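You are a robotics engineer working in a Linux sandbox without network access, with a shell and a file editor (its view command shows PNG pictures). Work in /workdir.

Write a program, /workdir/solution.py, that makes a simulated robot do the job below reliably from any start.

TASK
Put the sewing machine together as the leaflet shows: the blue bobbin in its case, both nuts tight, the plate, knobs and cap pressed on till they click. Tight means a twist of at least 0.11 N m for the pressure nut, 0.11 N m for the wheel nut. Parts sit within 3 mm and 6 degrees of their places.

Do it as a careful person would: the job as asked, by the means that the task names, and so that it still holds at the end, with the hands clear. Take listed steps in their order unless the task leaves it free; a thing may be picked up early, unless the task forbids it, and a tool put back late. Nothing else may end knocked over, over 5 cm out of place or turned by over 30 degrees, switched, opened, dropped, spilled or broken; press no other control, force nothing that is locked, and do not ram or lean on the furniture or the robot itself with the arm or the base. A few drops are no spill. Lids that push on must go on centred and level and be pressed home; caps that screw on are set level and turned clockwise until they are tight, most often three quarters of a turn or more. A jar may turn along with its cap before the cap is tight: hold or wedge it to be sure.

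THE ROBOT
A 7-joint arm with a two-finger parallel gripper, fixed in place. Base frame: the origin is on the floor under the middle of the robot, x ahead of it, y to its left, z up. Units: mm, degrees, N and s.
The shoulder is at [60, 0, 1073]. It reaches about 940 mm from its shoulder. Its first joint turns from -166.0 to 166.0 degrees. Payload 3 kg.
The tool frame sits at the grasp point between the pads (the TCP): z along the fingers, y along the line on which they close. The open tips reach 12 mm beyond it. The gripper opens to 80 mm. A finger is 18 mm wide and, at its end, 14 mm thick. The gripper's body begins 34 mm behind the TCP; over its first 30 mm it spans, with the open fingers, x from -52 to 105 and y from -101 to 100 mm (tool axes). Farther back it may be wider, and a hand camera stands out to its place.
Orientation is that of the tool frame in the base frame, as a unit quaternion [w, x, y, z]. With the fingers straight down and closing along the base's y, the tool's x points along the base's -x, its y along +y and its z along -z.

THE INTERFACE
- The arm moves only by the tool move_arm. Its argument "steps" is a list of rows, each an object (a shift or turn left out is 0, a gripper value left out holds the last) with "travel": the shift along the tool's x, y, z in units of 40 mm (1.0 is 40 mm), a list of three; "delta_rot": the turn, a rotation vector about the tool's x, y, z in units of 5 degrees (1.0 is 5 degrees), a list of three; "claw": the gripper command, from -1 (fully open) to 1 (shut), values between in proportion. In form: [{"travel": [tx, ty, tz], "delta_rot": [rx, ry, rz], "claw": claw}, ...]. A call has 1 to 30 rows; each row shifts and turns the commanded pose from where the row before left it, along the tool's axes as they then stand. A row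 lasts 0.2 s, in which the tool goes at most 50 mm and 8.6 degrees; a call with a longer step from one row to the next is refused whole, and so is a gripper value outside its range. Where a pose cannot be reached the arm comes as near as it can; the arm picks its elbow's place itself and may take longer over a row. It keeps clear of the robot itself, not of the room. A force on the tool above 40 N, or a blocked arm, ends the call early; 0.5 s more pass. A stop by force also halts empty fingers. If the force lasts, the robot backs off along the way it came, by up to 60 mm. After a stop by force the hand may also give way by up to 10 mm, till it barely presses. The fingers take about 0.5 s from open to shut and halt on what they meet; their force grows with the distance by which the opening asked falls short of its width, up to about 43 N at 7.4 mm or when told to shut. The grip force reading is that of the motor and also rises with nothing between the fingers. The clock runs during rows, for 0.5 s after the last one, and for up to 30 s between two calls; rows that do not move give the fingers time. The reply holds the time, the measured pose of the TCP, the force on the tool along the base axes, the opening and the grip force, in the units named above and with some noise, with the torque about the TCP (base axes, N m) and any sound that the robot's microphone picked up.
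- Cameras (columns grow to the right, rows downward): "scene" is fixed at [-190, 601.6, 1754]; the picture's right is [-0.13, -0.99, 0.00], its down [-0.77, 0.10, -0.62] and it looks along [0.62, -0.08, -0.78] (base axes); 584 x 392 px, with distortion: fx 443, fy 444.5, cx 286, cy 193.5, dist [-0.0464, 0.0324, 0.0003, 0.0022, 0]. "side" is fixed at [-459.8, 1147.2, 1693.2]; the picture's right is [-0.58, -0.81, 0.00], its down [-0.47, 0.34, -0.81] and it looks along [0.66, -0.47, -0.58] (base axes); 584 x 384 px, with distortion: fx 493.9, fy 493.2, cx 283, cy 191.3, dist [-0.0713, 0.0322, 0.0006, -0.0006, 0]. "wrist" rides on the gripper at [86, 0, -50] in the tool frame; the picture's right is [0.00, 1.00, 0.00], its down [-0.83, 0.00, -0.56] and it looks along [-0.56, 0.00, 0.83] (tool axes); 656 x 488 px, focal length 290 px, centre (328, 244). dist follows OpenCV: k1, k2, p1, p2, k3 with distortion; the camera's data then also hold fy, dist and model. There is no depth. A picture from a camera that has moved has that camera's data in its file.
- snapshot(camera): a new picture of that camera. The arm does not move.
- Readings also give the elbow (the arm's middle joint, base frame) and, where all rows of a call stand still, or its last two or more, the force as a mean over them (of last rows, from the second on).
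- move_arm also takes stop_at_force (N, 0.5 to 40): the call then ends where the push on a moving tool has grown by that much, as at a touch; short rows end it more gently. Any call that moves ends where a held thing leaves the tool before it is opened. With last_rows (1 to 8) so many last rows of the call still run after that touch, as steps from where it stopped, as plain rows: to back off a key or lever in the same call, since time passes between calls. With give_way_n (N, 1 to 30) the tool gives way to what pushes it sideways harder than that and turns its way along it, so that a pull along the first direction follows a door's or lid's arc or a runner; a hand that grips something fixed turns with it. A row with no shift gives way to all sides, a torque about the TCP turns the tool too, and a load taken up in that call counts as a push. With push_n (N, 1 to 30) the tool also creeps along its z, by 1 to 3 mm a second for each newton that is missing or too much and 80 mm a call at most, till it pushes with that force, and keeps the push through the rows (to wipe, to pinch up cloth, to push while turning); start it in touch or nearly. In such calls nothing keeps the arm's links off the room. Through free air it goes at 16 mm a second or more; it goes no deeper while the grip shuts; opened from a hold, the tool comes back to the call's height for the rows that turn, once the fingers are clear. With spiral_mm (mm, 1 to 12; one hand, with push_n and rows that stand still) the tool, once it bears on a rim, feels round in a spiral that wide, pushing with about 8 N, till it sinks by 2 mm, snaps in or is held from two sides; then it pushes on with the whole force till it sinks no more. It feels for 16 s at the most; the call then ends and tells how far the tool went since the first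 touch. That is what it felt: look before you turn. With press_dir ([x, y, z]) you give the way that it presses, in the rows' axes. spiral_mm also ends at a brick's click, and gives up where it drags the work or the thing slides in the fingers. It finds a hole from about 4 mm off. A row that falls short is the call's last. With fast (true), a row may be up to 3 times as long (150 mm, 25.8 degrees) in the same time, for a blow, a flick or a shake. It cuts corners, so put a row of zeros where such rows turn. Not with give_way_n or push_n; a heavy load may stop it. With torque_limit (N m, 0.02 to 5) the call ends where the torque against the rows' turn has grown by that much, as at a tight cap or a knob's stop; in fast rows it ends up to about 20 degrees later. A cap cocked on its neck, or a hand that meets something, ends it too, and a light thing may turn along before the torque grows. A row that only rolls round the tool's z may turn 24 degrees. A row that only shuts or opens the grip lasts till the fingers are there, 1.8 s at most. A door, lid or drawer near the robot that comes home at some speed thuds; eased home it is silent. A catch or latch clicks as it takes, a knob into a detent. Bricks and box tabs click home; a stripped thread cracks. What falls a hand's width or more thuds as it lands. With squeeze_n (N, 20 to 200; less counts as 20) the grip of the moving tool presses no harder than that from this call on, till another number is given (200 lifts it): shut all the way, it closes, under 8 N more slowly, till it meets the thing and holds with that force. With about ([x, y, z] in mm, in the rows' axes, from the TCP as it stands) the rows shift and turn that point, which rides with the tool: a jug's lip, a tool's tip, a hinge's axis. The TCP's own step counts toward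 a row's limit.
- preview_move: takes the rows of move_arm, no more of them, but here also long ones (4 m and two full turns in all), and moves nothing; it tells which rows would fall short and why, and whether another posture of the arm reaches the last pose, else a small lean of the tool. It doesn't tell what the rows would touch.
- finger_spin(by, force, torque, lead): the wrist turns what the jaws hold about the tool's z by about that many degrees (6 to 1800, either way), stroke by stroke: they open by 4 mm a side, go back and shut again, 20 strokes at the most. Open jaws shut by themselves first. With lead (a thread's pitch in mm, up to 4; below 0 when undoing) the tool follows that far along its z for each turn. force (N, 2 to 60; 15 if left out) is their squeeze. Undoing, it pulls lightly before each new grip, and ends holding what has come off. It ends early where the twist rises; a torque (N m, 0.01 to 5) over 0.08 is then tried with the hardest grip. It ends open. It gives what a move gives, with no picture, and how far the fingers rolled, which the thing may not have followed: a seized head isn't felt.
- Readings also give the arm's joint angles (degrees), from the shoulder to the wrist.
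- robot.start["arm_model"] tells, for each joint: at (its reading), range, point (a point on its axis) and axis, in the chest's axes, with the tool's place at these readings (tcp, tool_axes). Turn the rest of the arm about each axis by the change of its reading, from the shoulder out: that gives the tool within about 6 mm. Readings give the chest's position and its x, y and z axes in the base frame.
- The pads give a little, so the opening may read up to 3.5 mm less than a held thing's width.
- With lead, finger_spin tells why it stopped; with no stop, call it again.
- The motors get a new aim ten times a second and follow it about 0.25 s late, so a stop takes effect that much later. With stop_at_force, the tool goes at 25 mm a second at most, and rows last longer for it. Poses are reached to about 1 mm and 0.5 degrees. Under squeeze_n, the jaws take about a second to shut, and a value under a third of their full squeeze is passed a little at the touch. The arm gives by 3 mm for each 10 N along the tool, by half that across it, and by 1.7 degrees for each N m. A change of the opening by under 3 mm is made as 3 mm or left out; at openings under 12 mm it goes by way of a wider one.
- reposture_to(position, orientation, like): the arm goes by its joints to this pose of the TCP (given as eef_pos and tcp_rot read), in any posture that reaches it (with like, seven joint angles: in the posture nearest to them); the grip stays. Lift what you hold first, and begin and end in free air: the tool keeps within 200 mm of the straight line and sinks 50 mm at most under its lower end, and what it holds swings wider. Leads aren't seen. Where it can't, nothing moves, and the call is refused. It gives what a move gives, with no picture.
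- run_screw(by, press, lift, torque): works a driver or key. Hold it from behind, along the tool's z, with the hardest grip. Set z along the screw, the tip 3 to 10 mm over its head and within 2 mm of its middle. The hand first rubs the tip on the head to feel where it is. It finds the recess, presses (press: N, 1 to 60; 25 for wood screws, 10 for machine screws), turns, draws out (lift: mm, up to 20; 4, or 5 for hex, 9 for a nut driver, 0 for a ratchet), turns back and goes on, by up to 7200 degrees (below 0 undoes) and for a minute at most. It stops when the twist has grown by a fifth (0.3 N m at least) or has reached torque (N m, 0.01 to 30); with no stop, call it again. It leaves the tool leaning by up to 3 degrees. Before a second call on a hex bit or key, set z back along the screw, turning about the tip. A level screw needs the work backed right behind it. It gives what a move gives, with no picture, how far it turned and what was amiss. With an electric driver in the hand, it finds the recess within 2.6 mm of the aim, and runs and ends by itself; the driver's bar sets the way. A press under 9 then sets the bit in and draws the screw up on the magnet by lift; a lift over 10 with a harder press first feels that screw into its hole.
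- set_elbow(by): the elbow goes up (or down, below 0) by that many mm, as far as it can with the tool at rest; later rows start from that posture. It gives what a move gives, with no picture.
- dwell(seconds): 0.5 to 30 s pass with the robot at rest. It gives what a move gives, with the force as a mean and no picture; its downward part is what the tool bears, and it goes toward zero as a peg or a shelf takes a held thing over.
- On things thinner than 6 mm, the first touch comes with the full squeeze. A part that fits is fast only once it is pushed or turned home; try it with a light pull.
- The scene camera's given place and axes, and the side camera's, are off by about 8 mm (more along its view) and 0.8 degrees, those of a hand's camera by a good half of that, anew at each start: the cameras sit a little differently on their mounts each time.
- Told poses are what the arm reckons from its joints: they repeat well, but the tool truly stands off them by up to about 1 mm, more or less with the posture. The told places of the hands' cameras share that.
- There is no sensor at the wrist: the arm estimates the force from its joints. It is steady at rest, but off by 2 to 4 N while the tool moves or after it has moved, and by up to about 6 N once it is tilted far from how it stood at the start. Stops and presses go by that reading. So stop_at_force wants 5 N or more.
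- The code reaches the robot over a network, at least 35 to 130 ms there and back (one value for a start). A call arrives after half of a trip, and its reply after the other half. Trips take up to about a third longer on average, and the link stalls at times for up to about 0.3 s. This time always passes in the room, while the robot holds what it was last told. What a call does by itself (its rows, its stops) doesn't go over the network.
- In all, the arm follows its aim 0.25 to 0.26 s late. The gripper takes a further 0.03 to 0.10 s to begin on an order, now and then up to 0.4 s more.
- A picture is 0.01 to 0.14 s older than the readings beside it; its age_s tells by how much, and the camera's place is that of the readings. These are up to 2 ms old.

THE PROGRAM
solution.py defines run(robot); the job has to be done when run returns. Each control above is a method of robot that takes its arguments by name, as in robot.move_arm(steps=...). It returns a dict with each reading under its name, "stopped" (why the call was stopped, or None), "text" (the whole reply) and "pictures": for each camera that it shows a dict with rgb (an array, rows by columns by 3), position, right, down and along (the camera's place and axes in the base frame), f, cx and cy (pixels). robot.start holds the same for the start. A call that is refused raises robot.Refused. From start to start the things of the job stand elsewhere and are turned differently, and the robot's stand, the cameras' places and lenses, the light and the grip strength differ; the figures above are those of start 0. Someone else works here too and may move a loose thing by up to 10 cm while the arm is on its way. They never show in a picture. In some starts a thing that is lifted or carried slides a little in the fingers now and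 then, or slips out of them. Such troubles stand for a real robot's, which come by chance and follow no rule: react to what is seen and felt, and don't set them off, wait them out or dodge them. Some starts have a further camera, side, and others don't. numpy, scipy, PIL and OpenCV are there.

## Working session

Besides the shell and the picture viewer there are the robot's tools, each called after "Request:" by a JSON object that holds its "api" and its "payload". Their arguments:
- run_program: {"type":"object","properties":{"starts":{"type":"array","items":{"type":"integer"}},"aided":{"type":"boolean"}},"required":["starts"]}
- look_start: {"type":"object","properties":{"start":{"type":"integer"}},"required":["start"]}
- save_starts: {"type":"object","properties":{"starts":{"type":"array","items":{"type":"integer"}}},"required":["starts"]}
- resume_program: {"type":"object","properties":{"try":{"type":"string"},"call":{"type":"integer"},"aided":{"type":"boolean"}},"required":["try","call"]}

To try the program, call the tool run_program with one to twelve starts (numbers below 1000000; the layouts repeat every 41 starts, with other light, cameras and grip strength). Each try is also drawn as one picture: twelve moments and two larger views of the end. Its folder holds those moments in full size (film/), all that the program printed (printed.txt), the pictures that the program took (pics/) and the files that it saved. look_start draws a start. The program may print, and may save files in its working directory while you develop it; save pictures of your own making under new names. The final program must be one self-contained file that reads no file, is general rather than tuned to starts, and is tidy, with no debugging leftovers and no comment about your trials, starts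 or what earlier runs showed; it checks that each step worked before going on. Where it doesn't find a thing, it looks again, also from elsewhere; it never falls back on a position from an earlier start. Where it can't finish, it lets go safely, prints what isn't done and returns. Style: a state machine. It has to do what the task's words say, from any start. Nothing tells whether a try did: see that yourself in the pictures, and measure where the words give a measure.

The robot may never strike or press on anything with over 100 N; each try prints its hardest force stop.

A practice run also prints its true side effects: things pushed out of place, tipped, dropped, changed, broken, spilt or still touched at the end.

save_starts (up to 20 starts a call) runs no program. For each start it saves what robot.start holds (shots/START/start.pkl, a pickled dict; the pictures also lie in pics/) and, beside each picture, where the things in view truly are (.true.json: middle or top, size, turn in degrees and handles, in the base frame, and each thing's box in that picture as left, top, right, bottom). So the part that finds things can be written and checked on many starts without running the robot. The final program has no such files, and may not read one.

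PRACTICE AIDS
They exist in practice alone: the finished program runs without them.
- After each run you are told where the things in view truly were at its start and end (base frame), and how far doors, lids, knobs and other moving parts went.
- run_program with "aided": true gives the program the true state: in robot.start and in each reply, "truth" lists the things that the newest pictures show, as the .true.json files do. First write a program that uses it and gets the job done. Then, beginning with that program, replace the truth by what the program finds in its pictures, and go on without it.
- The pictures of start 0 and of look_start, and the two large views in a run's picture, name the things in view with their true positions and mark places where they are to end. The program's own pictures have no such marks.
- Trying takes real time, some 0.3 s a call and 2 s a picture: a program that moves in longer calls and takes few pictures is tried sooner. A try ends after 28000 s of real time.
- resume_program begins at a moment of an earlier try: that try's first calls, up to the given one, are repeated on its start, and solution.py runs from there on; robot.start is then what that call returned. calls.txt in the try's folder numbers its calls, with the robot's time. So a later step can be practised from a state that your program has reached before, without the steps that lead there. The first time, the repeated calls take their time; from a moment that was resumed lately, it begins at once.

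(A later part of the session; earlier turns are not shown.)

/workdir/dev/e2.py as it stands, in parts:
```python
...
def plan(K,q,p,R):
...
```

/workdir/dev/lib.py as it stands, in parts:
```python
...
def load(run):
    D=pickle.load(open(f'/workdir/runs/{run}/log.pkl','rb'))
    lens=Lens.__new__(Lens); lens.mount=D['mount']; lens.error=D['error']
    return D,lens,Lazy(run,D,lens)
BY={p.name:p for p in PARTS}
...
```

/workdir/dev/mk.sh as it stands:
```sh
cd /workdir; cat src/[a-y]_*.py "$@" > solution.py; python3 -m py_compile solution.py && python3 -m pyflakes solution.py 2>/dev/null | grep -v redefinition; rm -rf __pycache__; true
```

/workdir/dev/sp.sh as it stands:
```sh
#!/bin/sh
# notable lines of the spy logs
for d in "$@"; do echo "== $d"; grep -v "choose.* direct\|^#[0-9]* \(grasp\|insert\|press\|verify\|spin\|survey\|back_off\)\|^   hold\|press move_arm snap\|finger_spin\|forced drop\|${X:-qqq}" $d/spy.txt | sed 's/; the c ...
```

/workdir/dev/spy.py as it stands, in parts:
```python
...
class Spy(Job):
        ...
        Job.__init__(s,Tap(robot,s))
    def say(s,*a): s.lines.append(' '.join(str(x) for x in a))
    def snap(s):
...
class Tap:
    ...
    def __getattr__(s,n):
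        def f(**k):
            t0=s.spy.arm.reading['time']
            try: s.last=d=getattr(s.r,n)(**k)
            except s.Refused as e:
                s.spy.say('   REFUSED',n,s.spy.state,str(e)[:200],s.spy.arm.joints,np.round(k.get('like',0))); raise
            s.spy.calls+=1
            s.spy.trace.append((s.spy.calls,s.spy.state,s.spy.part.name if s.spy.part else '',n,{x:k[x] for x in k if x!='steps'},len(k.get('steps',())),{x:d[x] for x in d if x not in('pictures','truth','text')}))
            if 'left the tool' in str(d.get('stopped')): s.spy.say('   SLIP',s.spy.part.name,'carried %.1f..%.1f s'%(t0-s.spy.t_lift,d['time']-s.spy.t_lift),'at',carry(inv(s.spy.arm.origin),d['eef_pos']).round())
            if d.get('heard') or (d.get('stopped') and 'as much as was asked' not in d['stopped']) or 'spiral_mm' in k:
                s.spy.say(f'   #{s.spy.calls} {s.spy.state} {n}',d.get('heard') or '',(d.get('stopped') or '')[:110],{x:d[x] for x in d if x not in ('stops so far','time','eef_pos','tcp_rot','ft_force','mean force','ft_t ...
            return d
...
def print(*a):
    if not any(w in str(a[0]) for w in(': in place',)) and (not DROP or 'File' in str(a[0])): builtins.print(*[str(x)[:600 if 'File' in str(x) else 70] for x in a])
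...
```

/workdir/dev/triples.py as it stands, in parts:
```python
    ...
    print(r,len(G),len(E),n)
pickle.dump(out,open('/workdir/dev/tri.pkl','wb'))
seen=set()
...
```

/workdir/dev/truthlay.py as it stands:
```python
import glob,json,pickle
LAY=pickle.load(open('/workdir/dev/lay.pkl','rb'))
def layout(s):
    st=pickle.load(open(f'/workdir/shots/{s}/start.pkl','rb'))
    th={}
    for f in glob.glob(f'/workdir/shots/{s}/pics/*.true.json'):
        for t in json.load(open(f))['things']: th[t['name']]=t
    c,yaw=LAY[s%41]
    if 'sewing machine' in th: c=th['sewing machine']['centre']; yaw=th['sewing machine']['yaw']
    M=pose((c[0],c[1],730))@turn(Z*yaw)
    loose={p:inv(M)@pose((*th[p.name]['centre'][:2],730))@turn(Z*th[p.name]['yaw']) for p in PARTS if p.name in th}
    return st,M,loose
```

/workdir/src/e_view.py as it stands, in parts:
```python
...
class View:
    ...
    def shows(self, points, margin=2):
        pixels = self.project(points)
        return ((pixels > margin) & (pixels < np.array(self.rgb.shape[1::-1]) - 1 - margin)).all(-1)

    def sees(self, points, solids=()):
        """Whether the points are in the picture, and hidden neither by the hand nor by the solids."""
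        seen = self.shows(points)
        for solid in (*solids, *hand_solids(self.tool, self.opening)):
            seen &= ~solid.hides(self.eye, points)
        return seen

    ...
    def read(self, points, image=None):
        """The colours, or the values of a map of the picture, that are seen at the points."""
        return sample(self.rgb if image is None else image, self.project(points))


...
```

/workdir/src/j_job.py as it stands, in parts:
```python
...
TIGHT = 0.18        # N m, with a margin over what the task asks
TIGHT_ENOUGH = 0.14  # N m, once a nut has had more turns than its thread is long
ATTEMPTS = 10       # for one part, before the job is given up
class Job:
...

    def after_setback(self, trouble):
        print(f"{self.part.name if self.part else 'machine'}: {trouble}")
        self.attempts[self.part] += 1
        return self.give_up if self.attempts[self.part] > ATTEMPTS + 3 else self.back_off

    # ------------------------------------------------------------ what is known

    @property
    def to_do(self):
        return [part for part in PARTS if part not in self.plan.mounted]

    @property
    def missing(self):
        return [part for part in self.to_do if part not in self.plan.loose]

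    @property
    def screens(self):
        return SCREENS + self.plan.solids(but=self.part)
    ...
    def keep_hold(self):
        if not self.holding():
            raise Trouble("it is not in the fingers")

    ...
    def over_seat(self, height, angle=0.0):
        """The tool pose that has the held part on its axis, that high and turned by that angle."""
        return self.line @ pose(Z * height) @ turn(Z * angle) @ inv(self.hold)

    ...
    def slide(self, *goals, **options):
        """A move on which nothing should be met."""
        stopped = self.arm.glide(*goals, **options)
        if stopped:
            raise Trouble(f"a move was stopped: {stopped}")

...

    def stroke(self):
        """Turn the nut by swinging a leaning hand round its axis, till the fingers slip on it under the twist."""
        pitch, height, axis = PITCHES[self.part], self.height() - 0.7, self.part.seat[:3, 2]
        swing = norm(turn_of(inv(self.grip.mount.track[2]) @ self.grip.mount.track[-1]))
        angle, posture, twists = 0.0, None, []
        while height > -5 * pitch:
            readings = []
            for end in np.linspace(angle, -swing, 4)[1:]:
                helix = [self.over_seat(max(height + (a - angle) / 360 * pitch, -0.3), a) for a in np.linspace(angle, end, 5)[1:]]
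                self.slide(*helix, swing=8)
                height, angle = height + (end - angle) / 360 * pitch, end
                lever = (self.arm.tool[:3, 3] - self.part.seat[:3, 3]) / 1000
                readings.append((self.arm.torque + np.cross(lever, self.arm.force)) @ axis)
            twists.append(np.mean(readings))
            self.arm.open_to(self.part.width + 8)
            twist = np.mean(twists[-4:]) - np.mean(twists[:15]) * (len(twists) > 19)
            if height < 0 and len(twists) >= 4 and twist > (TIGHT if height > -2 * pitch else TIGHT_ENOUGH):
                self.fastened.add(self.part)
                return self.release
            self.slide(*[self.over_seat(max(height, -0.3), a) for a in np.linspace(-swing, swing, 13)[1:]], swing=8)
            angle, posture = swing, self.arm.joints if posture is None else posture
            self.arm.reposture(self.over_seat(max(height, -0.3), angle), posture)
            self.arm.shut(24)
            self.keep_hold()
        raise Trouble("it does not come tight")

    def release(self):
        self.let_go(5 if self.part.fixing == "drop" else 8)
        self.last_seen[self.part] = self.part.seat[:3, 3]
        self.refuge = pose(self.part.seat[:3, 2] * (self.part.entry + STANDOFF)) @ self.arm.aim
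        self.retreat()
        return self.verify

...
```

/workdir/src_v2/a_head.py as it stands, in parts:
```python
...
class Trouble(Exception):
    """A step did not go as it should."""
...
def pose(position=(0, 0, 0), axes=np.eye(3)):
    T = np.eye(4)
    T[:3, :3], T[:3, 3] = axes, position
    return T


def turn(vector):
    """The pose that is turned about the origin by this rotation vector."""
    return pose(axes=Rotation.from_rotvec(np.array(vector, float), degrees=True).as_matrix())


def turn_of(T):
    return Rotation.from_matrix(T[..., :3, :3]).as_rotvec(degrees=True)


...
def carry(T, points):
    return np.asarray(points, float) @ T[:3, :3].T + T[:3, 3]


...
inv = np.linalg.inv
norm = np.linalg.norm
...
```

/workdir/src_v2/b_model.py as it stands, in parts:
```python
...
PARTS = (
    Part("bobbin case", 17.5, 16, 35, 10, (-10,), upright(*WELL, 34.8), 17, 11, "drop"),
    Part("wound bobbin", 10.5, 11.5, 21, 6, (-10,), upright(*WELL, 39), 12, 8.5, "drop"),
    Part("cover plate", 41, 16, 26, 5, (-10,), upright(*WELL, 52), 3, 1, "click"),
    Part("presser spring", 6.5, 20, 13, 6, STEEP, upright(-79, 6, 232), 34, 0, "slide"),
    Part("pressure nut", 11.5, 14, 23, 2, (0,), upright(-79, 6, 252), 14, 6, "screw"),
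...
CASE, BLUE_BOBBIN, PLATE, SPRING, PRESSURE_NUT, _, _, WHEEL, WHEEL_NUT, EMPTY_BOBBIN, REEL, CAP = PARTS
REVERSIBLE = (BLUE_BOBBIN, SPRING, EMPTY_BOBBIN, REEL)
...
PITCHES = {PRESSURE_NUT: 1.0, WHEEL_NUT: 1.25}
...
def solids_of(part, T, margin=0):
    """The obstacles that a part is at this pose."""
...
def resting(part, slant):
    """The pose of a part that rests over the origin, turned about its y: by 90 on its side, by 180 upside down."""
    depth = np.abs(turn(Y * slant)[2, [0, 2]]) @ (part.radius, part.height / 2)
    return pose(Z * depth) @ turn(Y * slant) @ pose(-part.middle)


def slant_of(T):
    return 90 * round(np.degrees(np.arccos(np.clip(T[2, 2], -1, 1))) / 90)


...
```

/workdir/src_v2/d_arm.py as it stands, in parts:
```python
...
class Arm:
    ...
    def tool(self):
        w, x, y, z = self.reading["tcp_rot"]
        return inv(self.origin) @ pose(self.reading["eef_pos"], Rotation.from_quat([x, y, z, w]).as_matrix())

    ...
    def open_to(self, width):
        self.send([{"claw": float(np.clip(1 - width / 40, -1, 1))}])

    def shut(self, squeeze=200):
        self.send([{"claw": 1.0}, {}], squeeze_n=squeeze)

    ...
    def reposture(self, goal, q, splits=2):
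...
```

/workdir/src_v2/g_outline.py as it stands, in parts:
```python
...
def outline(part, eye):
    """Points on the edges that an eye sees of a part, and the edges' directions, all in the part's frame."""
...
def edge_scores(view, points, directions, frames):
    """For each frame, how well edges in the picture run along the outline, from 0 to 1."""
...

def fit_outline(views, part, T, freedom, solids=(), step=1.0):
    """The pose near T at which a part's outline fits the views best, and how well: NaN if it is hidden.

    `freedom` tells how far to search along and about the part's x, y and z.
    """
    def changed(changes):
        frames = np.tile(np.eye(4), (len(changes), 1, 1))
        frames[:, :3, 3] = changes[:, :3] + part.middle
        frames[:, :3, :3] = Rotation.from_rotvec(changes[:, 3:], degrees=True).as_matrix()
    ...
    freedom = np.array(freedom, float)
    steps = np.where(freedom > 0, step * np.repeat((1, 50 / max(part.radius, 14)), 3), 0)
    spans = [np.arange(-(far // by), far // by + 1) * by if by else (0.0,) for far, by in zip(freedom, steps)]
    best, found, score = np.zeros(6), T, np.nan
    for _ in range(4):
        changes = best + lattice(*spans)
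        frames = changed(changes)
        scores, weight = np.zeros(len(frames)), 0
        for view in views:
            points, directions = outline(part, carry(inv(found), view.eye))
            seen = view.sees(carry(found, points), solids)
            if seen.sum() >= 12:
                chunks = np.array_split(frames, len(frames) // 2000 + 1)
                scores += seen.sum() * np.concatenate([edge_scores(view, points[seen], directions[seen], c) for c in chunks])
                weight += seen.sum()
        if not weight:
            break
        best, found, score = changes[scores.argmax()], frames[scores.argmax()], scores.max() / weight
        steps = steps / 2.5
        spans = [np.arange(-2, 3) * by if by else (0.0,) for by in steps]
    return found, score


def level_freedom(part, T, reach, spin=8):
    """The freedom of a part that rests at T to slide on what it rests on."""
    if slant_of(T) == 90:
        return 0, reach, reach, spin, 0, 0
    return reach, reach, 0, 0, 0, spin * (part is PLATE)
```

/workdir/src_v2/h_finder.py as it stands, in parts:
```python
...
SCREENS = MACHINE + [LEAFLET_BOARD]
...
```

View /tmp/a.png

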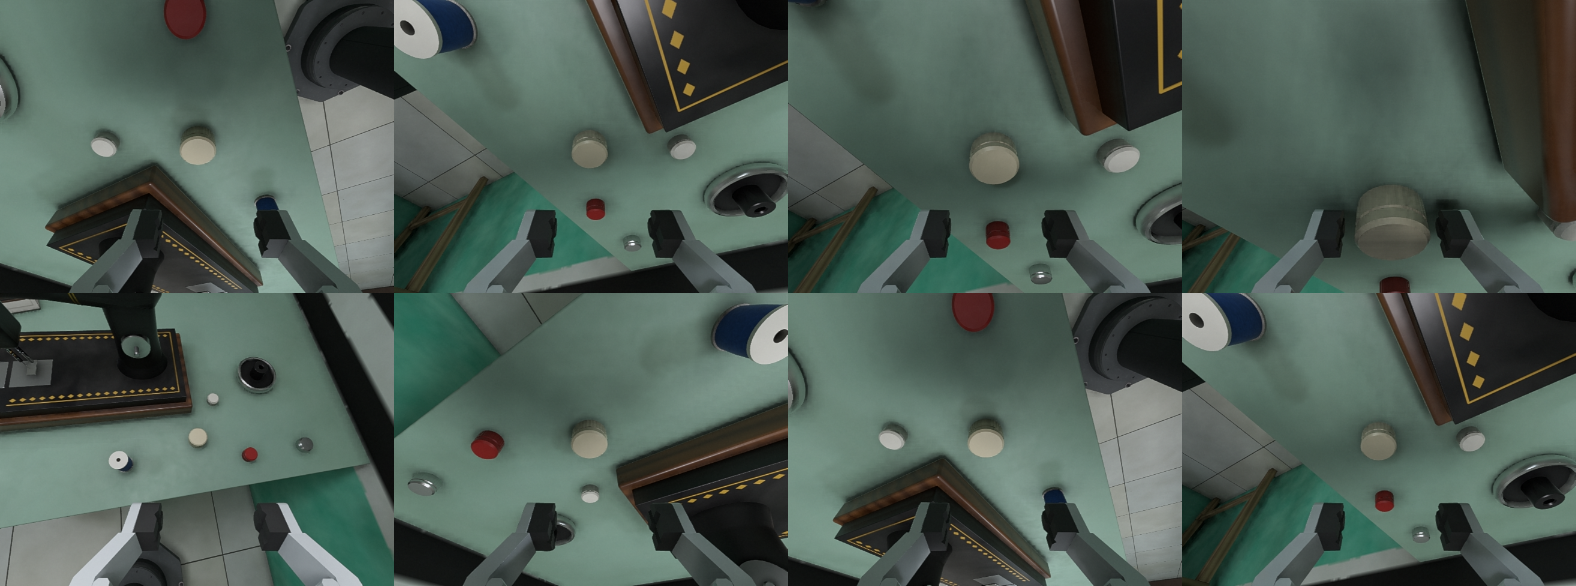

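```bash
cd /workdir; python3 - <<'E'
s=open('dev/spy.py').read()
s=s.replace("DROP={}\n","DROP={}; ONLY=(); MAXCALLS=1500\n")
s=s.replace("    def say(s,*a)","""    @property
    def to_do(s): return [p for p in PARTS if p not in s.plan.mounted and (not ONLY or p.name in ONLY or s.state=='survey')]
    def say(s,*a)""")
s=s.replace("            t0=s.spy.arm.reading['time']\n","            t0=s.spy.arm.reading['time']\n            if s.spy.calls>MAXCALLS: raise KeyError('call cap')\n")
open('dev/spy.py','w').write(s)
E
cat > dev/only.py <<'E'
ONLY=('hand wheel','wheel nut'); ATTEMPTS=0; MAXCALLS=700
E
sh dev/mk.sh dev/spy.py dev/only.py
```

```text
(no output)
```

Request:
{"api": "run_program", "payload": {"starts": [2], "aided": true}}

```text
start 2: the program ran to its end; ended at 1177 s after 701 calls; force stops 0; side effects: none; picture: runs/028_start2/film.png
truly, at the start (base frame, mm): bobbin case middle [285.0, 640.0, 738.0], turned 154.0 degrees; wound bobbin middle [125.0, 578.0, 736.0], turned 34.0 degrees; presser spring middle [338.0, 437.0, 740.0], turned -29.0 degrees; hand wheel middle [659.0, 158.0, 748.0], turned -47.0 degrees; thread reel middle [396.0, 390.0, 752.0], turned 70.0 degrees; empty bobbin middle [252.0, 584.0, 736.0], turned -144.0 degrees; cover plate middle [103.0, 664.0, 738.0], turned 140.0 degrees; pressure nut middle [304.0, 512.0, 737.0], turned -162.0 degrees; tension knob middle [200.0, 564.0, 740.0], turned -69.0 degrees; stitch knob middle [342.0, 349.0, 741.0], turned 45.0 degrees; wheel nut middle [515.0, 275.0, 738.0], turned -87.0 degrees; reel cap middle [754.0, 374.0, 737.0], turned -147.0 degrees
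truly, at the end (base frame, mm): bobbin case middle [285.0, 640.0, 738.0], turned 154.0 degrees; wound bobbin middle [125.0, 578.0, 736.0], turned 34.0 degrees; presser spring middle [338.0, 437.0, 740.0], turned -29.0 degrees; hand wheel middle [637.0, 389.0, 930.0], turned 45.0 degrees; thread reel middle [396.0, 390.0, 752.0], turned 70.0 degrees; empty bobbin middle [252.0, 584.0, 736.0], turned -144.0 degrees; cover plate middle [103.0, 664.0, 738.0], turned 140.0 degrees; pressure nut middle [304.0, 512.0, 737.0], turned -162.0 degrees; tension knob middle [200.0, 564.0, 740.0], turned -69.0 degrees; stitch knob middle [342.0, 349.0, 741.0], turned 45.0 degrees; wheel nut middle [655.0, 370.0, 930.0], turned -135.0 degrees; sewing machine middle [509.0, 516.0, 872.0], turned -45.0 degrees
wheel nut: it does not come tight
 File "solution.py", line 1465, in look_round
    views += self.look(eye, target, out)
             ~~~~~~~~~^^^^^^^^^^^^^^^^^^
  File "solution.py", line 1452, in look
    view = self.snap()
  File "solution.py", line 1854, in snap
    v=Job.snap(s); d=s.robot.last
  File "solution.py", line 1440, in snap
    picture = self.robot.snapshot(camera="wrist")["pictures"]["wrist"]
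              ~~~~~~~~~~~~~~~~~~~^^^^^^^^^^^^^^^^
  File "solution.py", line 1913, in f
    if s.spy.calls>MAXCALLS: raise KeyError('call cap')
                             ^^^^^^^^^^^^^^^^^^^^^^^^^^
KeyError: 'call cap'
```

```bash
cd /workdir; N=30 dev/sp.sh runs/028*; cat > dev/s1.py <<'E'
exec(open('/workdir/dev/lib.py').read())
D=pickle.load(open(f'/workdir/runs/{sys.argv[1]}/log.pkl','rb')); O=D['origin']; part=BY[sys.argv[2] if len(sys.argv)>2 else 'wheel nut']
rows=[];cur=[]
for c,state,name,n,k,steps,d in D['trace']:
    if state=='stroke':
        w,x,y,z=d['tcp_rot']; T=inv(O)@pose(d['eef_pos'],Rotation.from_quat([x,y,z,w]).as_matrix()); F=np.array(d['ft_force'])@O[:3,:3]; M=np.array(d['ft_torque'])@O[:3,:3]
        L=inv(part.seat)@T; tw=(M+np.cross((T[:3,3]-part.seat[:3,3])/1000,F))@part.seat[:3,2]
        if n=='reposture_to': rows.append(cur); cur=[]
        cur.append((tw,d['grip_width'],d['gripper_force'],L[2,3],F@part.seat[:3,:3]))
for i,r in enumerate(rows):
    if i<3 or i>14: print(i,np.array([x[0] for x in r]),'w',r[2][1],r[2][2],'z%.1f'%r[2][3],r[2][4].round())
print([ (l['name'],[t['yaw'] for t in l['truth'] if t['name']==part.name]) for l in D['log'] if l['name'].endswith(part.name)][:8])
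E
python3 dev/s1.py 028_start2
```

```text
== runs/028_start2
#562 stroke wheel nut 
 TROUBLE stroke it does not come tight 947.9
 !moved wheel nut [256 -0 199] -> [206 -1 199] tilt 90 in search
 suspect wheel nut 1 v r13 0.43 [242 170 16] 90 true [206 -1 199] 90
 suspect wheel nut 1 v r9 0.47 [239 161 16] 90 true [206 -1 199] 90
 suspect wheel nut 1 v r8 0.53 [226 136 16] 90 true [206 -1 199] 90
 EXAMINED wheel nut 2 v r8 0.07 [216 117 16] 90 true [206 -1 199] 90
 EXAMINED wheel nut 3 v r9 0.02 [233 146 16] 90 true [206 -1 199] 90
 suspect wheel nut 1 v r6 0.34 [ 394 -240 16] 90 true [206 -1 199] 90
 EXAMINED wheel nut 3 v r6 0.07 [ 389 -261 16] 90 true [206 -1 199] 90
 suspect wheel nut 1 v r6 0.34 [ 394 -240 16] 90 true [206 -1 199] 90
 suspect wheel nut 1 v r5 0.22 [207 -12 16] 90 true [206 -1 199] 90
 suspect wheel nut 1 v r7 0.53 [-148 -92 71] 90 true [206 -1 199] 90
 EXAMINED wheel nut 3 v r7 0.19 [-157 -107 71] 90 true [206 -1 199] 90
 suspect wheel nut 2 v r7 0.37 [-130 -92 71] 90 true [206 -1 199] 90
 EXAMINED wheel nut 3 v r7 0.17 [-113 -82 71] 90 true [206 -1 199] 90
 suspect wheel nut 1 v r8 0.34 [211 20 16] 90 true [206 -1 199] 90
 suspect wheel nut 1 v r7 0.37 [211 -18 16] 90 true [206 -1 199] 90
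 suspect wheel nut 1 v r7 0.56 [312 260 16] 90 true [206 -1 199] 90
 EXAMINED wheel nut 2 v r7 0.03 [324 260 16] 90 true [206 -1 199] 90
 EXAMINED wheel nut 2 v r7 0.27 [195 -26 16] 90 true [206 -1 199] 90
 EXAMINED wheel nut 2 v r8 0.30 [195 14 16] 90 true [206 -1 199] 90
 suspect wheel nut 2 v r9 0.39 [185 -33 71] 90 true [206 -1 199] 90
 suspect wheel nut 2 v r8 0.37 [161 -69 71] 90 true [206 -1 199] 90
 suspect wheel nut 2 v r7 0.41 [157 -81 71] 90 true [206 -1 199] 90
 suspect wheel nut 2 v r7 0.42 [185 -60 71] 90 true [206 -1 199] 90
 EXAMINED wheel nut 3 v r7 0.32 [172 -59 71] 90 true [206 -1 199] 90
#701 search wheel nut took 226 missing ['wheel nut']
0 [-0.13 -0.1  -0.13 -0.12 -0.11] w 31.6 33.0 z24.2 [-1. -4.  6.]
1 [-0.09 -0.01 -0.   -0.13 -0.07 -0.09 -0.16] w 31.6 19.7 z23.9 [-3. -0.  0.]
2 [-0.18 -0.22 -0.2  -0.16 -0.01  0.01 -0.01] w 31.2 19.4 z23.1 [-3. -0. -0.]
15 [-0.17 -0.14 -0.05 -0.08  0.04 -0.01  0.02] w 30.8 22.3 z20.3 [-4.  0.  1.]
16 [-0.05 -0.12 -0.14 -0.13 -0.13 -0.06 -0.07] w 30.8 19.6 z20.6 [-4. -1.  0.]
17 [-0.09 -0.08 -0.14 -0.11 -0.05 -0.11 -0.1 ] w 31.0 21.6 z20.1 [ 0. -1.  1.]
18 [-0.08 -0.14 -0.09 -0.1  -0.01 -0.05 -0.07] w 30.8 19.3 z20.2 [-5. -0. -0.]
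19 [-0.06 -0.03 -0.11 -0.13 -0.1  -0.06 -0.05] w 30.8 19.7 z20.2 [0. 1. 1.]
20 [-0.11 -0.13 -0.01 -0.09 -0.1  -0.04 -0.16] w 31.2 19.3 z19.3 [ 0.  2. -1.]
21 [-0.16 -0.16 -0.12 -0.12 -0.05  0.01 -0.06] w 30.8 19.8 z19.3 [-5.  0.  1.]
22 [-0.11 -0.07 -0.18 -0.08 -0.16 -0.14 -0.27] w 30.8 19.0 z19.2 [ 0. -1. -1.]
23 [-0.24 -0.23 -0.09  0.06 -0.15 -0.14 -0.04] w 31.2 19.8 z19.3 [-2. -2. -1.]
24 [-0.04 -0.04 -0.21 -0.04 -0.06  0.02 -0.17] w 30.8 19.4 z18.7 [-1. -2. -1.]
25 [-0.01 -0.06 -0.14 -0.02 -0.17 -0.18 -0.21] w 30.8 19.0 z18.5 [-6.  1. -0.]
26 [-0.15 -0.17 -0.16 -0.04 -0.18 -0.03 -0.11] w 31.2 19.4 z18.5 [-4. -1. -0.]
27 [-0.15 -0.17 -0.09 -0.14 -0.08 -0.1  -0.16] w 30.8 20.3 z18.0 [ 1. -1. -0.]
28 [-0.12 -0.08 -0.11 -0.13 -0.13 -0.16 -0.1 ] w 30.8 19.8 z18.4 [2. 2. 1.]
29 [-0.12 -0.14 -0.19 -0.14 -0.03 -0.04 -0.18] w 31.0 21.5 z17.9 [ 1. -1. -0.]
30 [-0.17 -0.14 -0.09 -0.11 -0.15 -0.13 -0.11] w 30.8 19.6 z17.4 [1. 1. 1.]
31 [-0.09 -0.12 -0.23 -0.05 -0.16 -0.11 -0.07] w 31.0 19.8 z17.0 [-4.  0. -1.]
32 [-0.06 -0.03 -0.01 -0.1  -0.01 -0.09 -0.06] w 31.2 22.0 z16.7 [-6.  1. -1.]
33 [-0.07 -0.09 -0.06  0.   -0.04  0.01 -0.11] w 30.8 22.1 z16.6 [-0.  2. -2.]
34 [-0.13 -0.15 -0.11 -0.12 -0.14 -0.18 -0.04] w 30.8 19.9 z16.5 [-0. -1. -1.]
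35 [-0.11 -0.1  -0.14 -0.11 -0.09 -0.11 -0.14] w 31.2 19.9 z16.5 [ 1. -2. -1.]
36 [-0.09 -0.1  -0.08  0.08  0.06 -0.09 -0.12] w 30.8 19.4 z16.1 [-6. -0.  1.]
37 [-0.14 -0.06  0.06 -0.12 -0.04 -0.07 -0.17] w 31.6 19.2 z16.2 [-2.  1.  0.]
38 [-0.14 -0.14  0.1  -0.07  0.07 -0.09 -0.18] w 31.6 19.6 z16.1 [ 1.  1. -1.]
39 [-0.11 -0.1   0.1  -0.06  0.1  -0.18 -0.12] w 31.6 18.9 z15.7 [ 1.  1. -1.]
40 [-0.11 -0.17 -0.01  0.07  0.02 -0.05 -0.09] w 31.6 19.3 z15.5 [-0.  2. -2.]
41 [-0.09 -0.13  0.02 -0.08  0.03 -0.07 -0.2 ] w 31.6 19.2 z15.6 [ 0.  2. -1.]
42 [-0.21 -0.17  0.07 -0.06  0.01 -0.09 -0.11] w 31.6 19.8 z16.1 [ 1.  4. -2.]
43 [-0.09 -0.09  0.08  0.    0.02 -0.13 -0.05] w 31.6 19.4 z16.0 [ 0. -1. -1.]
44 [-0.04 -0.11  0.06  0.03 -0.13 -0.05 -0.11] w 31.6 19.6 z16.0 [0. 3. 2.]
45 [-0.09 -0.11  0.1  -0.01  0.02 -0.08 -0.19] w 31.6 18.6 z15.5 [-2.  4. -1.]
46 [-0.19 -0.22  0.19 -0.02  0.08 -0.11 -0.13] w 31.4 19.7 z16.1 [-2. -2.  0.]
47 [-0.09 -0.12  0.06 -0.08 -0.16 -0.11 -0.1 ] w 31.6 19.0 z15.9 [-1.  3. -1.]
48 [-0.08 -0.1   0.06  0.04 -0.01 -0.09 -0.11] w 31.4 19.3 z16.0 [-2. -0. -1.]
49 [-0.12 -0.16  0.11 -0.08 -0.05 -0.15 -0.26] w 31.6 19.6 z15.7 [ 1. -2. -1.]
50 [-0.26 -0.11  0.08 -0.06 -0.04 -0.06 -0.17] w 31.6 19.9 z15.7 [ 0. -0. -1.]
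51 [-0.19 -0.19 -0.06  0.   -0.01 -0.04 -0.16] w 31.6 18.6 z16.0 [ 0.  1. -1.]
52 [-0.19 -0.18 -0.    0.01  0.09 -0.15 -0.08] w 31.6 19.5 z15.7 [-1.  3. -3.]
53 [-0.1  -0.14 -0.02 -0.07  0.02 -0.11 -0.07] w 31.4 19.4 z15.9 [-1. -1. -0.]
54 [-0.11 -0.18 -0.04  0.04  0.08 -0.1  -0.16] w 31.6 19.7 z15.6 [ 2.  3. -3.]
55 [-0.12 -0.11 -0.05 -0.08  0.05 -0.2  -0.24] w 31.4 19.3 z16.0 [-2. -2. -1.]
56 [-0.24 -0.18 -0.06 -0.09  0.02 -0.16 -0.11] w 31.6 18.7 z15.7 [ 0.  1. -1.]
57 [-0.12 -0.11 -0.01  0.01 -0.03 -0.14 -0.19] w 31.6 19.2 z15.9 [ 0.  0. -1.]
58 [-0.19 -0.16  0.06 -0.07  0.09 -0.07 -0.07] w 31.6 19.0 z15.8 [-0. -0.  0.]
59 [-0.09 -0.07  0.04 -0.14 -0.03 -0.04 -0.14] w 31.4 19.1 z15.9 [-1.  1.  1.]
60 [-0.1  -0.22  0.06 -0.14 -0.01 -0.19 -0.11] w 31.6 20.0 z15.8 [-0. -1. -0.]
61 [-0.11 -0.17  0.1  -0.12 -0.08 -0.07 -0.15] w 31.6 19.4 z15.7 [-0.  4. -1.]
62 [-0.14 -0.09 -0.09 -0.01 -0.01 -0.14 -0.11] w 31.4 19.0 z15.7 [-0. -1. -0.]
63 [-0.13 -0.14  0.12 -0.05 -0.01 -0.12 -0.14] w 31.6 19.7 z15.7 [ 0.  4. -2.]
64 [-0.14 -0.24 -0.06  0.04 -0.04 -0.07 -0.16] w 31.6 19.5 z16.0 [-2. -2. -1.]
65 [-0.15 -0.21  0.11 -0.01 -0.   -0.11 -0.11] w 31.6 19.5 z15.8 [-0. -1. -2.]
66 [-0.1  -0.16 -0.01 -0.03  0.04 -0.16 -0.12] w 31.6 19.6 z15.6 [ 2.  2. -2.]
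67 [-0.12 -0.16 -0.05  0.04 -0.   -0.09 -0.14] w 31.4 20.1 z15.9 [-2. -1. -0.]
[('approach wheel nut', [-87.0]), ('grasp wheel nut', [-87.0]), ('aim wheel nut', [-135.0]), ('search wheel nut', [-135.0]), ('search wheel nut', [-135.0]), ('search wheel nut', [-135.0]), ('search wheel nut', [-135.0]), ('search wheel nut', [-135.0])]
```

```bash
cd /workdir; python3 - <<'E'
s=open('src/j_job.py').read()
old=s[s.index("    def stroke(self):"):s.index("    def release(self):")]
new='''    def stroke(self):
        """Turn the nut by swinging a leaning hand round its axis; at the thread's end, squeeze harder till it is tight."""
        pitch, height, axis = PITCHES[self.part], self.height() - 0.7, self.part.seat[:3, 2]
        swing = norm(turn_of(inv(self.grip.mount.track[2]) @ self.grip.mount.track[-1]))
        angle, squeeze, posture, twists = 0.0, 24, None, []
        while squeeze < 70:
            readings = []
            for end in np.linspace(angle, -swing, 4)[1:]:
                helix = [self.over_seat(max(height + (a - angle) / 360 * pitch, -0.3), a) for a in np.linspace(angle, end, 5)[1:]]
                self.slide(*helix, swing=8)
                height, angle = height + (end - angle) / 360 * pitch, end
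                lever = (self.arm.tool[:3, 3] - self.part.seat[:3, 3]) / 1000
                readings.append((self.arm.torque + np.cross(lever, self.arm.force)) @ axis)
            twists.append(np.mean(readings))
            self.arm.open_to(self.part.width + 8)
            twist = np.mean(twists[-4:]) - np.mean(twists[:15]) * (len(twists) > 19)
            if height < 0 and len(twists) >= 4 and twist > (TIGHT if squeeze < 50 else TIGHT_ENOUGH):
                self.fastened.add(self.part)
                return self.release
            self.slide(*[self.over_seat(max(height, -0.3), a) for a in np.linspace(-swing, swing, 13)[1:]], swing=8)
            angle, posture = swing, self.arm.joints if posture is None else posture
            self.arm.reposture(self.over_seat(max(height, -0.3), angle), posture)
            squeeze += 2 * (height < -pitch)
            self.arm.shut(squeeze)
            self.keep_hold()
        raise Trouble("it does not come tight")

'''
s=s.replace(old,new)
open('src/j_job.py','w').write(s)

s=open('src/g_outline.py').read()
s=s.replace('''def fit_outline(''','''def sights(views, part, T, solids):
    """Each view that shows enough of a part at T, with the points and directions of the outline that it shows."""
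    for view in views:
        points, directions = outline(part, carry(inv(T), view.eye))
        seen = view.sees(carry(T, points), solids)
        if seen.sum() >= 12:
            yield view, points[seen], directions[seen]


def fit_outline(''')
old=s[s.index("        for view in views:\n            points, directions = outline(part, carry(inv(found)"):s.index("        if not weight:")]
new='''        for view, points, directions in sights(views, part, found, solids):
            chunks = np.array_split(frames, len(frames) // 2000 + 1)
            scores += len(points) * np.concatenate([edge_scores(view, points, directions, chunk) for chunk in chunks])
            weight += len(points)
'''
s=s.replace(old,new)
open('src/g_outline.py','w').write(s)
E
cat > dev/i1.py <<'E'
# all stance fits for the logged triples
exec(open('/workdir/dev/lib.py').read())
tri=pickle.load(open('/workdir/dev/tri.pkl','rb')); L={}; seen=set(); out=[]; t0=time.time()
for o in tri:
    key=(o['run'],o['name'],o['pos'],tuple((o['place']/8).round()))
    if key in seen: continue
    seen.add(key)
    if o['run'] not in L: L[o['run']]=load(o['run'])
    V=L[o['run']][2][o['k']:o['k']+3]; part=BY[o['name']]; l=V[0].log
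    screens=SCREENS+[s for n,T in l['loose'].items() if n!=part.name for s in solids_of(BY[n],T)]+[s for n in l['mounted'] for s in solids_of(BY[n],BY[n].seat)]
    ways=[resting(part,0)]+[resting(part,180)]*(part not in REVERSIBLE)+[turn(Z*y)@resting(part,90) for y in range(0,180 if part in REVERSIBLE else 360,15) if part is not PLATE]
    F=[]
    for way in ways:
        T,sc=fit_outline(V,part,pose(o['place'])@way,level_freedom(part,way,8+part.height/4+part.radius/6,90 if part is PLATE else 6),screens,1.5)
        F.append((T,np.nan_to_num(sc),[(len(p),float(edge_scores(v,p,d,T[None])[0])) for v,p,d in sights(V,part,T,screens)]))
    out.append(dict(o,F=F))
pickle.dump(out,open('/workdir/dev/fits.pkl','wb')); print(len(out),sum(o['pos'] for o in out),time.time()-t0)
E
python3 dev/i1.py
```

```text
Traceback (most recent call last):
  File "/workdir/dev/i1.py", line 10, in <module>
    screens=SCREENS+[s for n,T in l['loose'].items() if n!=part.name for s in solids_of(BY[n],T)]+[s for n in l['mounted'] for s in solids_of(BY[n],BY[n].seat)]
                                  ~^^^^^^^^^
KeyError: 'loose'
```

```bash
cd /workdir; sed -i "s/l\['loose'\].items()/l.get('loose',{}).items()/; s/in l\['mounted'\]/in l.get('mounted',[q.name for q in PARTS[:PARTS.index(part)]])/" dev/i1.py; python3 dev/i1.py
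cat > dev/i2.py <<'E'
exec(open('/workdir/dev/lib.py').read())
F=pickle.load(open('/workdir/dev/fits.pkl','rb'))
for o in F:
    if o['pos']:
        row=[]
        for c in (None,.15,.25):
            ev=[sc if c is None else (sc-c)*sum(n for n,_ in per) for T,sc,per in o['F']]; k=int(np.argmax(ev)); T,sc,per=o['F'][k]
            row.append(f"{slant_of(T):3d} {sc:.2f} d{norm(carry(T,BY[o['name']].middle)-o['true']):.0f}")
        if o['tilt'] or any(r[:3]!='  0' for r in row): print(o['run'][-2:],o['k'],o['name'],o['true'].round(),o['tilt'],'|',' | '.join(row),[(n,round(s,2)) for n,s in per])
E
python3 dev/i2.py
```

```text
Still running in the background as job /tmp/bash_jobs.1000/18f9b5da2ae8 (pid 7136).
```

```bash
cd /workdir; cp -r src /tmp/src_before; sleep 420; cat /tmp/bash_jobs.1000/18f9b5da2ae8/stdout | cut -c1-170 | head -70
```

```text
330 60 713.6739439964294
12 10 bobbin case [-136. -133.   18.] 90 |  90 0.55 d1 |  90 0.55 d1 |  90 0.55 d1 [(105, 0.51), (157, 0.55), (105, 0.58)]
12 65 wound bobbin [-241.   29.    6.] 180 |   0 0.65 d1 |   0 0.65 d1 |   0 0.65 d1 [(101, 0.64), (101, 0.66), (101, 0.66)]
12 502 stitch knob [ 174. -120.   19.] 90 |  90 0.45 d0 |  90 0.45 d0 |  90 0.45 d0 [(150, 0.51), (150, 0.34), (147, 0.5)]
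12 549 stitch knob [ 174. -120.   19.] 90 |  90 0.50 d1 |  90 0.50 d1 |  90 0.50 d1 [(150, 0.51), (150, 0.45), (148, 0.55)]
12 559 stitch knob [ 174. -120.   19.] 90 |  90 0.45 d34 |  90 0.31 d9 |  90 0.45 d34 [(46, 0.35), (51, 0.48), (51, 0.51)]
12 565 tension knob [  -1. -174.   14.] 90 |  90 0.65 d0 |  90 0.65 d0 |  90 0.65 d0 [(127, 0.62), (126, 0.71), (122, 0.6)]
12 579 hand wheel [277.  -6.  18.] 180 | 180 0.48 d1 | 180 0.48 d1 | 180 0.48 d1 [(330, 0.49), (332, 0.5), (332, 0.45)]
12 600 wheel nut [ 232. -167.    8.] 180 | 180 0.48 d1 | 180 0.48 d1 | 180 0.48 d1 [(133, 0.44), (133, 0.48), (105, 0.55)]
12 606 wheel nut [ 350. -131.   16.] 90 |  90 0.39 d0 |  90 0.39 d0 |  90 0.39 d0 [(128, 0.36), (135, 0.49), (128, 0.3)]
12 641 wheel nut [ 350. -131.   16.] 90 |  90 0.47 d0 |  90 0.47 d0 |  90 0.47 d0 [(128, 0.37), (134, 0.53), (135, 0.5)]
12 677 thread reel [ -32. -182.   16.] 90 |  90 0.63 d1 |  90 0.63 d1 |  90 0.63 d1 [(147, 0.62), (147, 0.61), (147, 0.67)]
12 683 thread reel [-224. -166.   16.] 90 |  90 0.56 d1 |  90 0.56 d1 |  90 0.56 d1 [(147, 0.43), (147, 0.61), (147, 0.64)]
12 689 thread reel [-219. -175.   16.] 90 |  90 0.55 d1 |  90 0.55 d1 |  90 0.55 d1 [(147, 0.43), (147, 0.6), (147, 0.63)]
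12 695 thread reel [-217. -179.   16.] 90 |  90 0.59 d1 |  90 0.59 d1 |  90 0.59 d1 [(147, 0.46), (147, 0.61), (147, 0.66)]
29 10 bobbin case [-168. -206.    8.] 0 | 180 0.65 d0 |   0 0.63 d0 |   0 0.63 d0 [(155, 0.65), (156, 0.63), (156, 0.62)]
29 16 bobbin case [-288. -128.   18.] 90 |  90 0.56 d1 |  90 0.56 d1 |  90 0.56 d1 [(157, 0.54), (105, 0.55), (157, 0.59)]
29 22 bobbin case [-283. -129.    8.] 0 | 180 0.66 d1 |   0 0.63 d1 |   0 0.63 d1 [(155, 0.64), (156, 0.64), (156, 0.62)]
29 40 bobbin case [-280. -133.   18.] 90 |  90 0.56 d1 |  90 0.56 d1 |  90 0.56 d1 [(157, 0.54), (105, 0.57), (157, 0.59)]
29 558 presser spring [-129.  -39.   65.] 0 |  90 0.25 d16 |  90 0.25 d16 |  90 0.25 d16 [(55, 0.22), (52, 0.21), (54, 0.32)]
29 594 pressure nut [-177. -131.   12.] 90 |  90 0.51 d1 |  90 0.51 d1 |  90 0.51 d1 [(111, 0.52), (110, 0.59), (94, 0.4)]
29 628 stitch knob [  38. -125.   11.] 180 | 180 0.62 d0 | 180 0.62 d0 | 180 0.62 d0 [(145, 0.63), (145, 0.62), (146, 0.6)]
29 634 stitch knob [ 232. -176.   19.] 90 |  90 0.42 d0 |  90 0.42 d0 |  90 0.42 d0 [(146, 0.51), (147, 0.51), (150, 0.24)]
29 818 hand wheel [285.  10.  18.] 180 | 180 0.47 d1 | 180 0.47 d1 | 180 0.47 d1 [(332, 0.47), (332, 0.51), (332, 0.43)]
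29 871 wheel nut [ 231. -109.    8.] 180 | 180 0.37 d1 | 180 0.37 d1 | 180 0.37 d1 [(133, 0.29), (133, 0.41), (133, 0.4)]
29 937 wheel nut [ 231. -109.    8.] 180 |  90 0.22 d37 |  90 0.20 d12 |  90 0.22 d37 [(75, 0.15), (79, 0.37), (77, 0.13)]
24 60 thread reel [ 185. -146.   16.] 90 |  90 0.64 d1 |  90 0.64 d1 |  90 0.64 d1 [(147, 0.64), (147, 0.7), (147, 0.59)]
24 66 thread reel [-307. -144.   15.] 90 |  90 0.55 d1 |  90 0.55 d1 |  90 0.55 d1 [(147, 0.63), (148, 0.47), (148, 0.57)]
```

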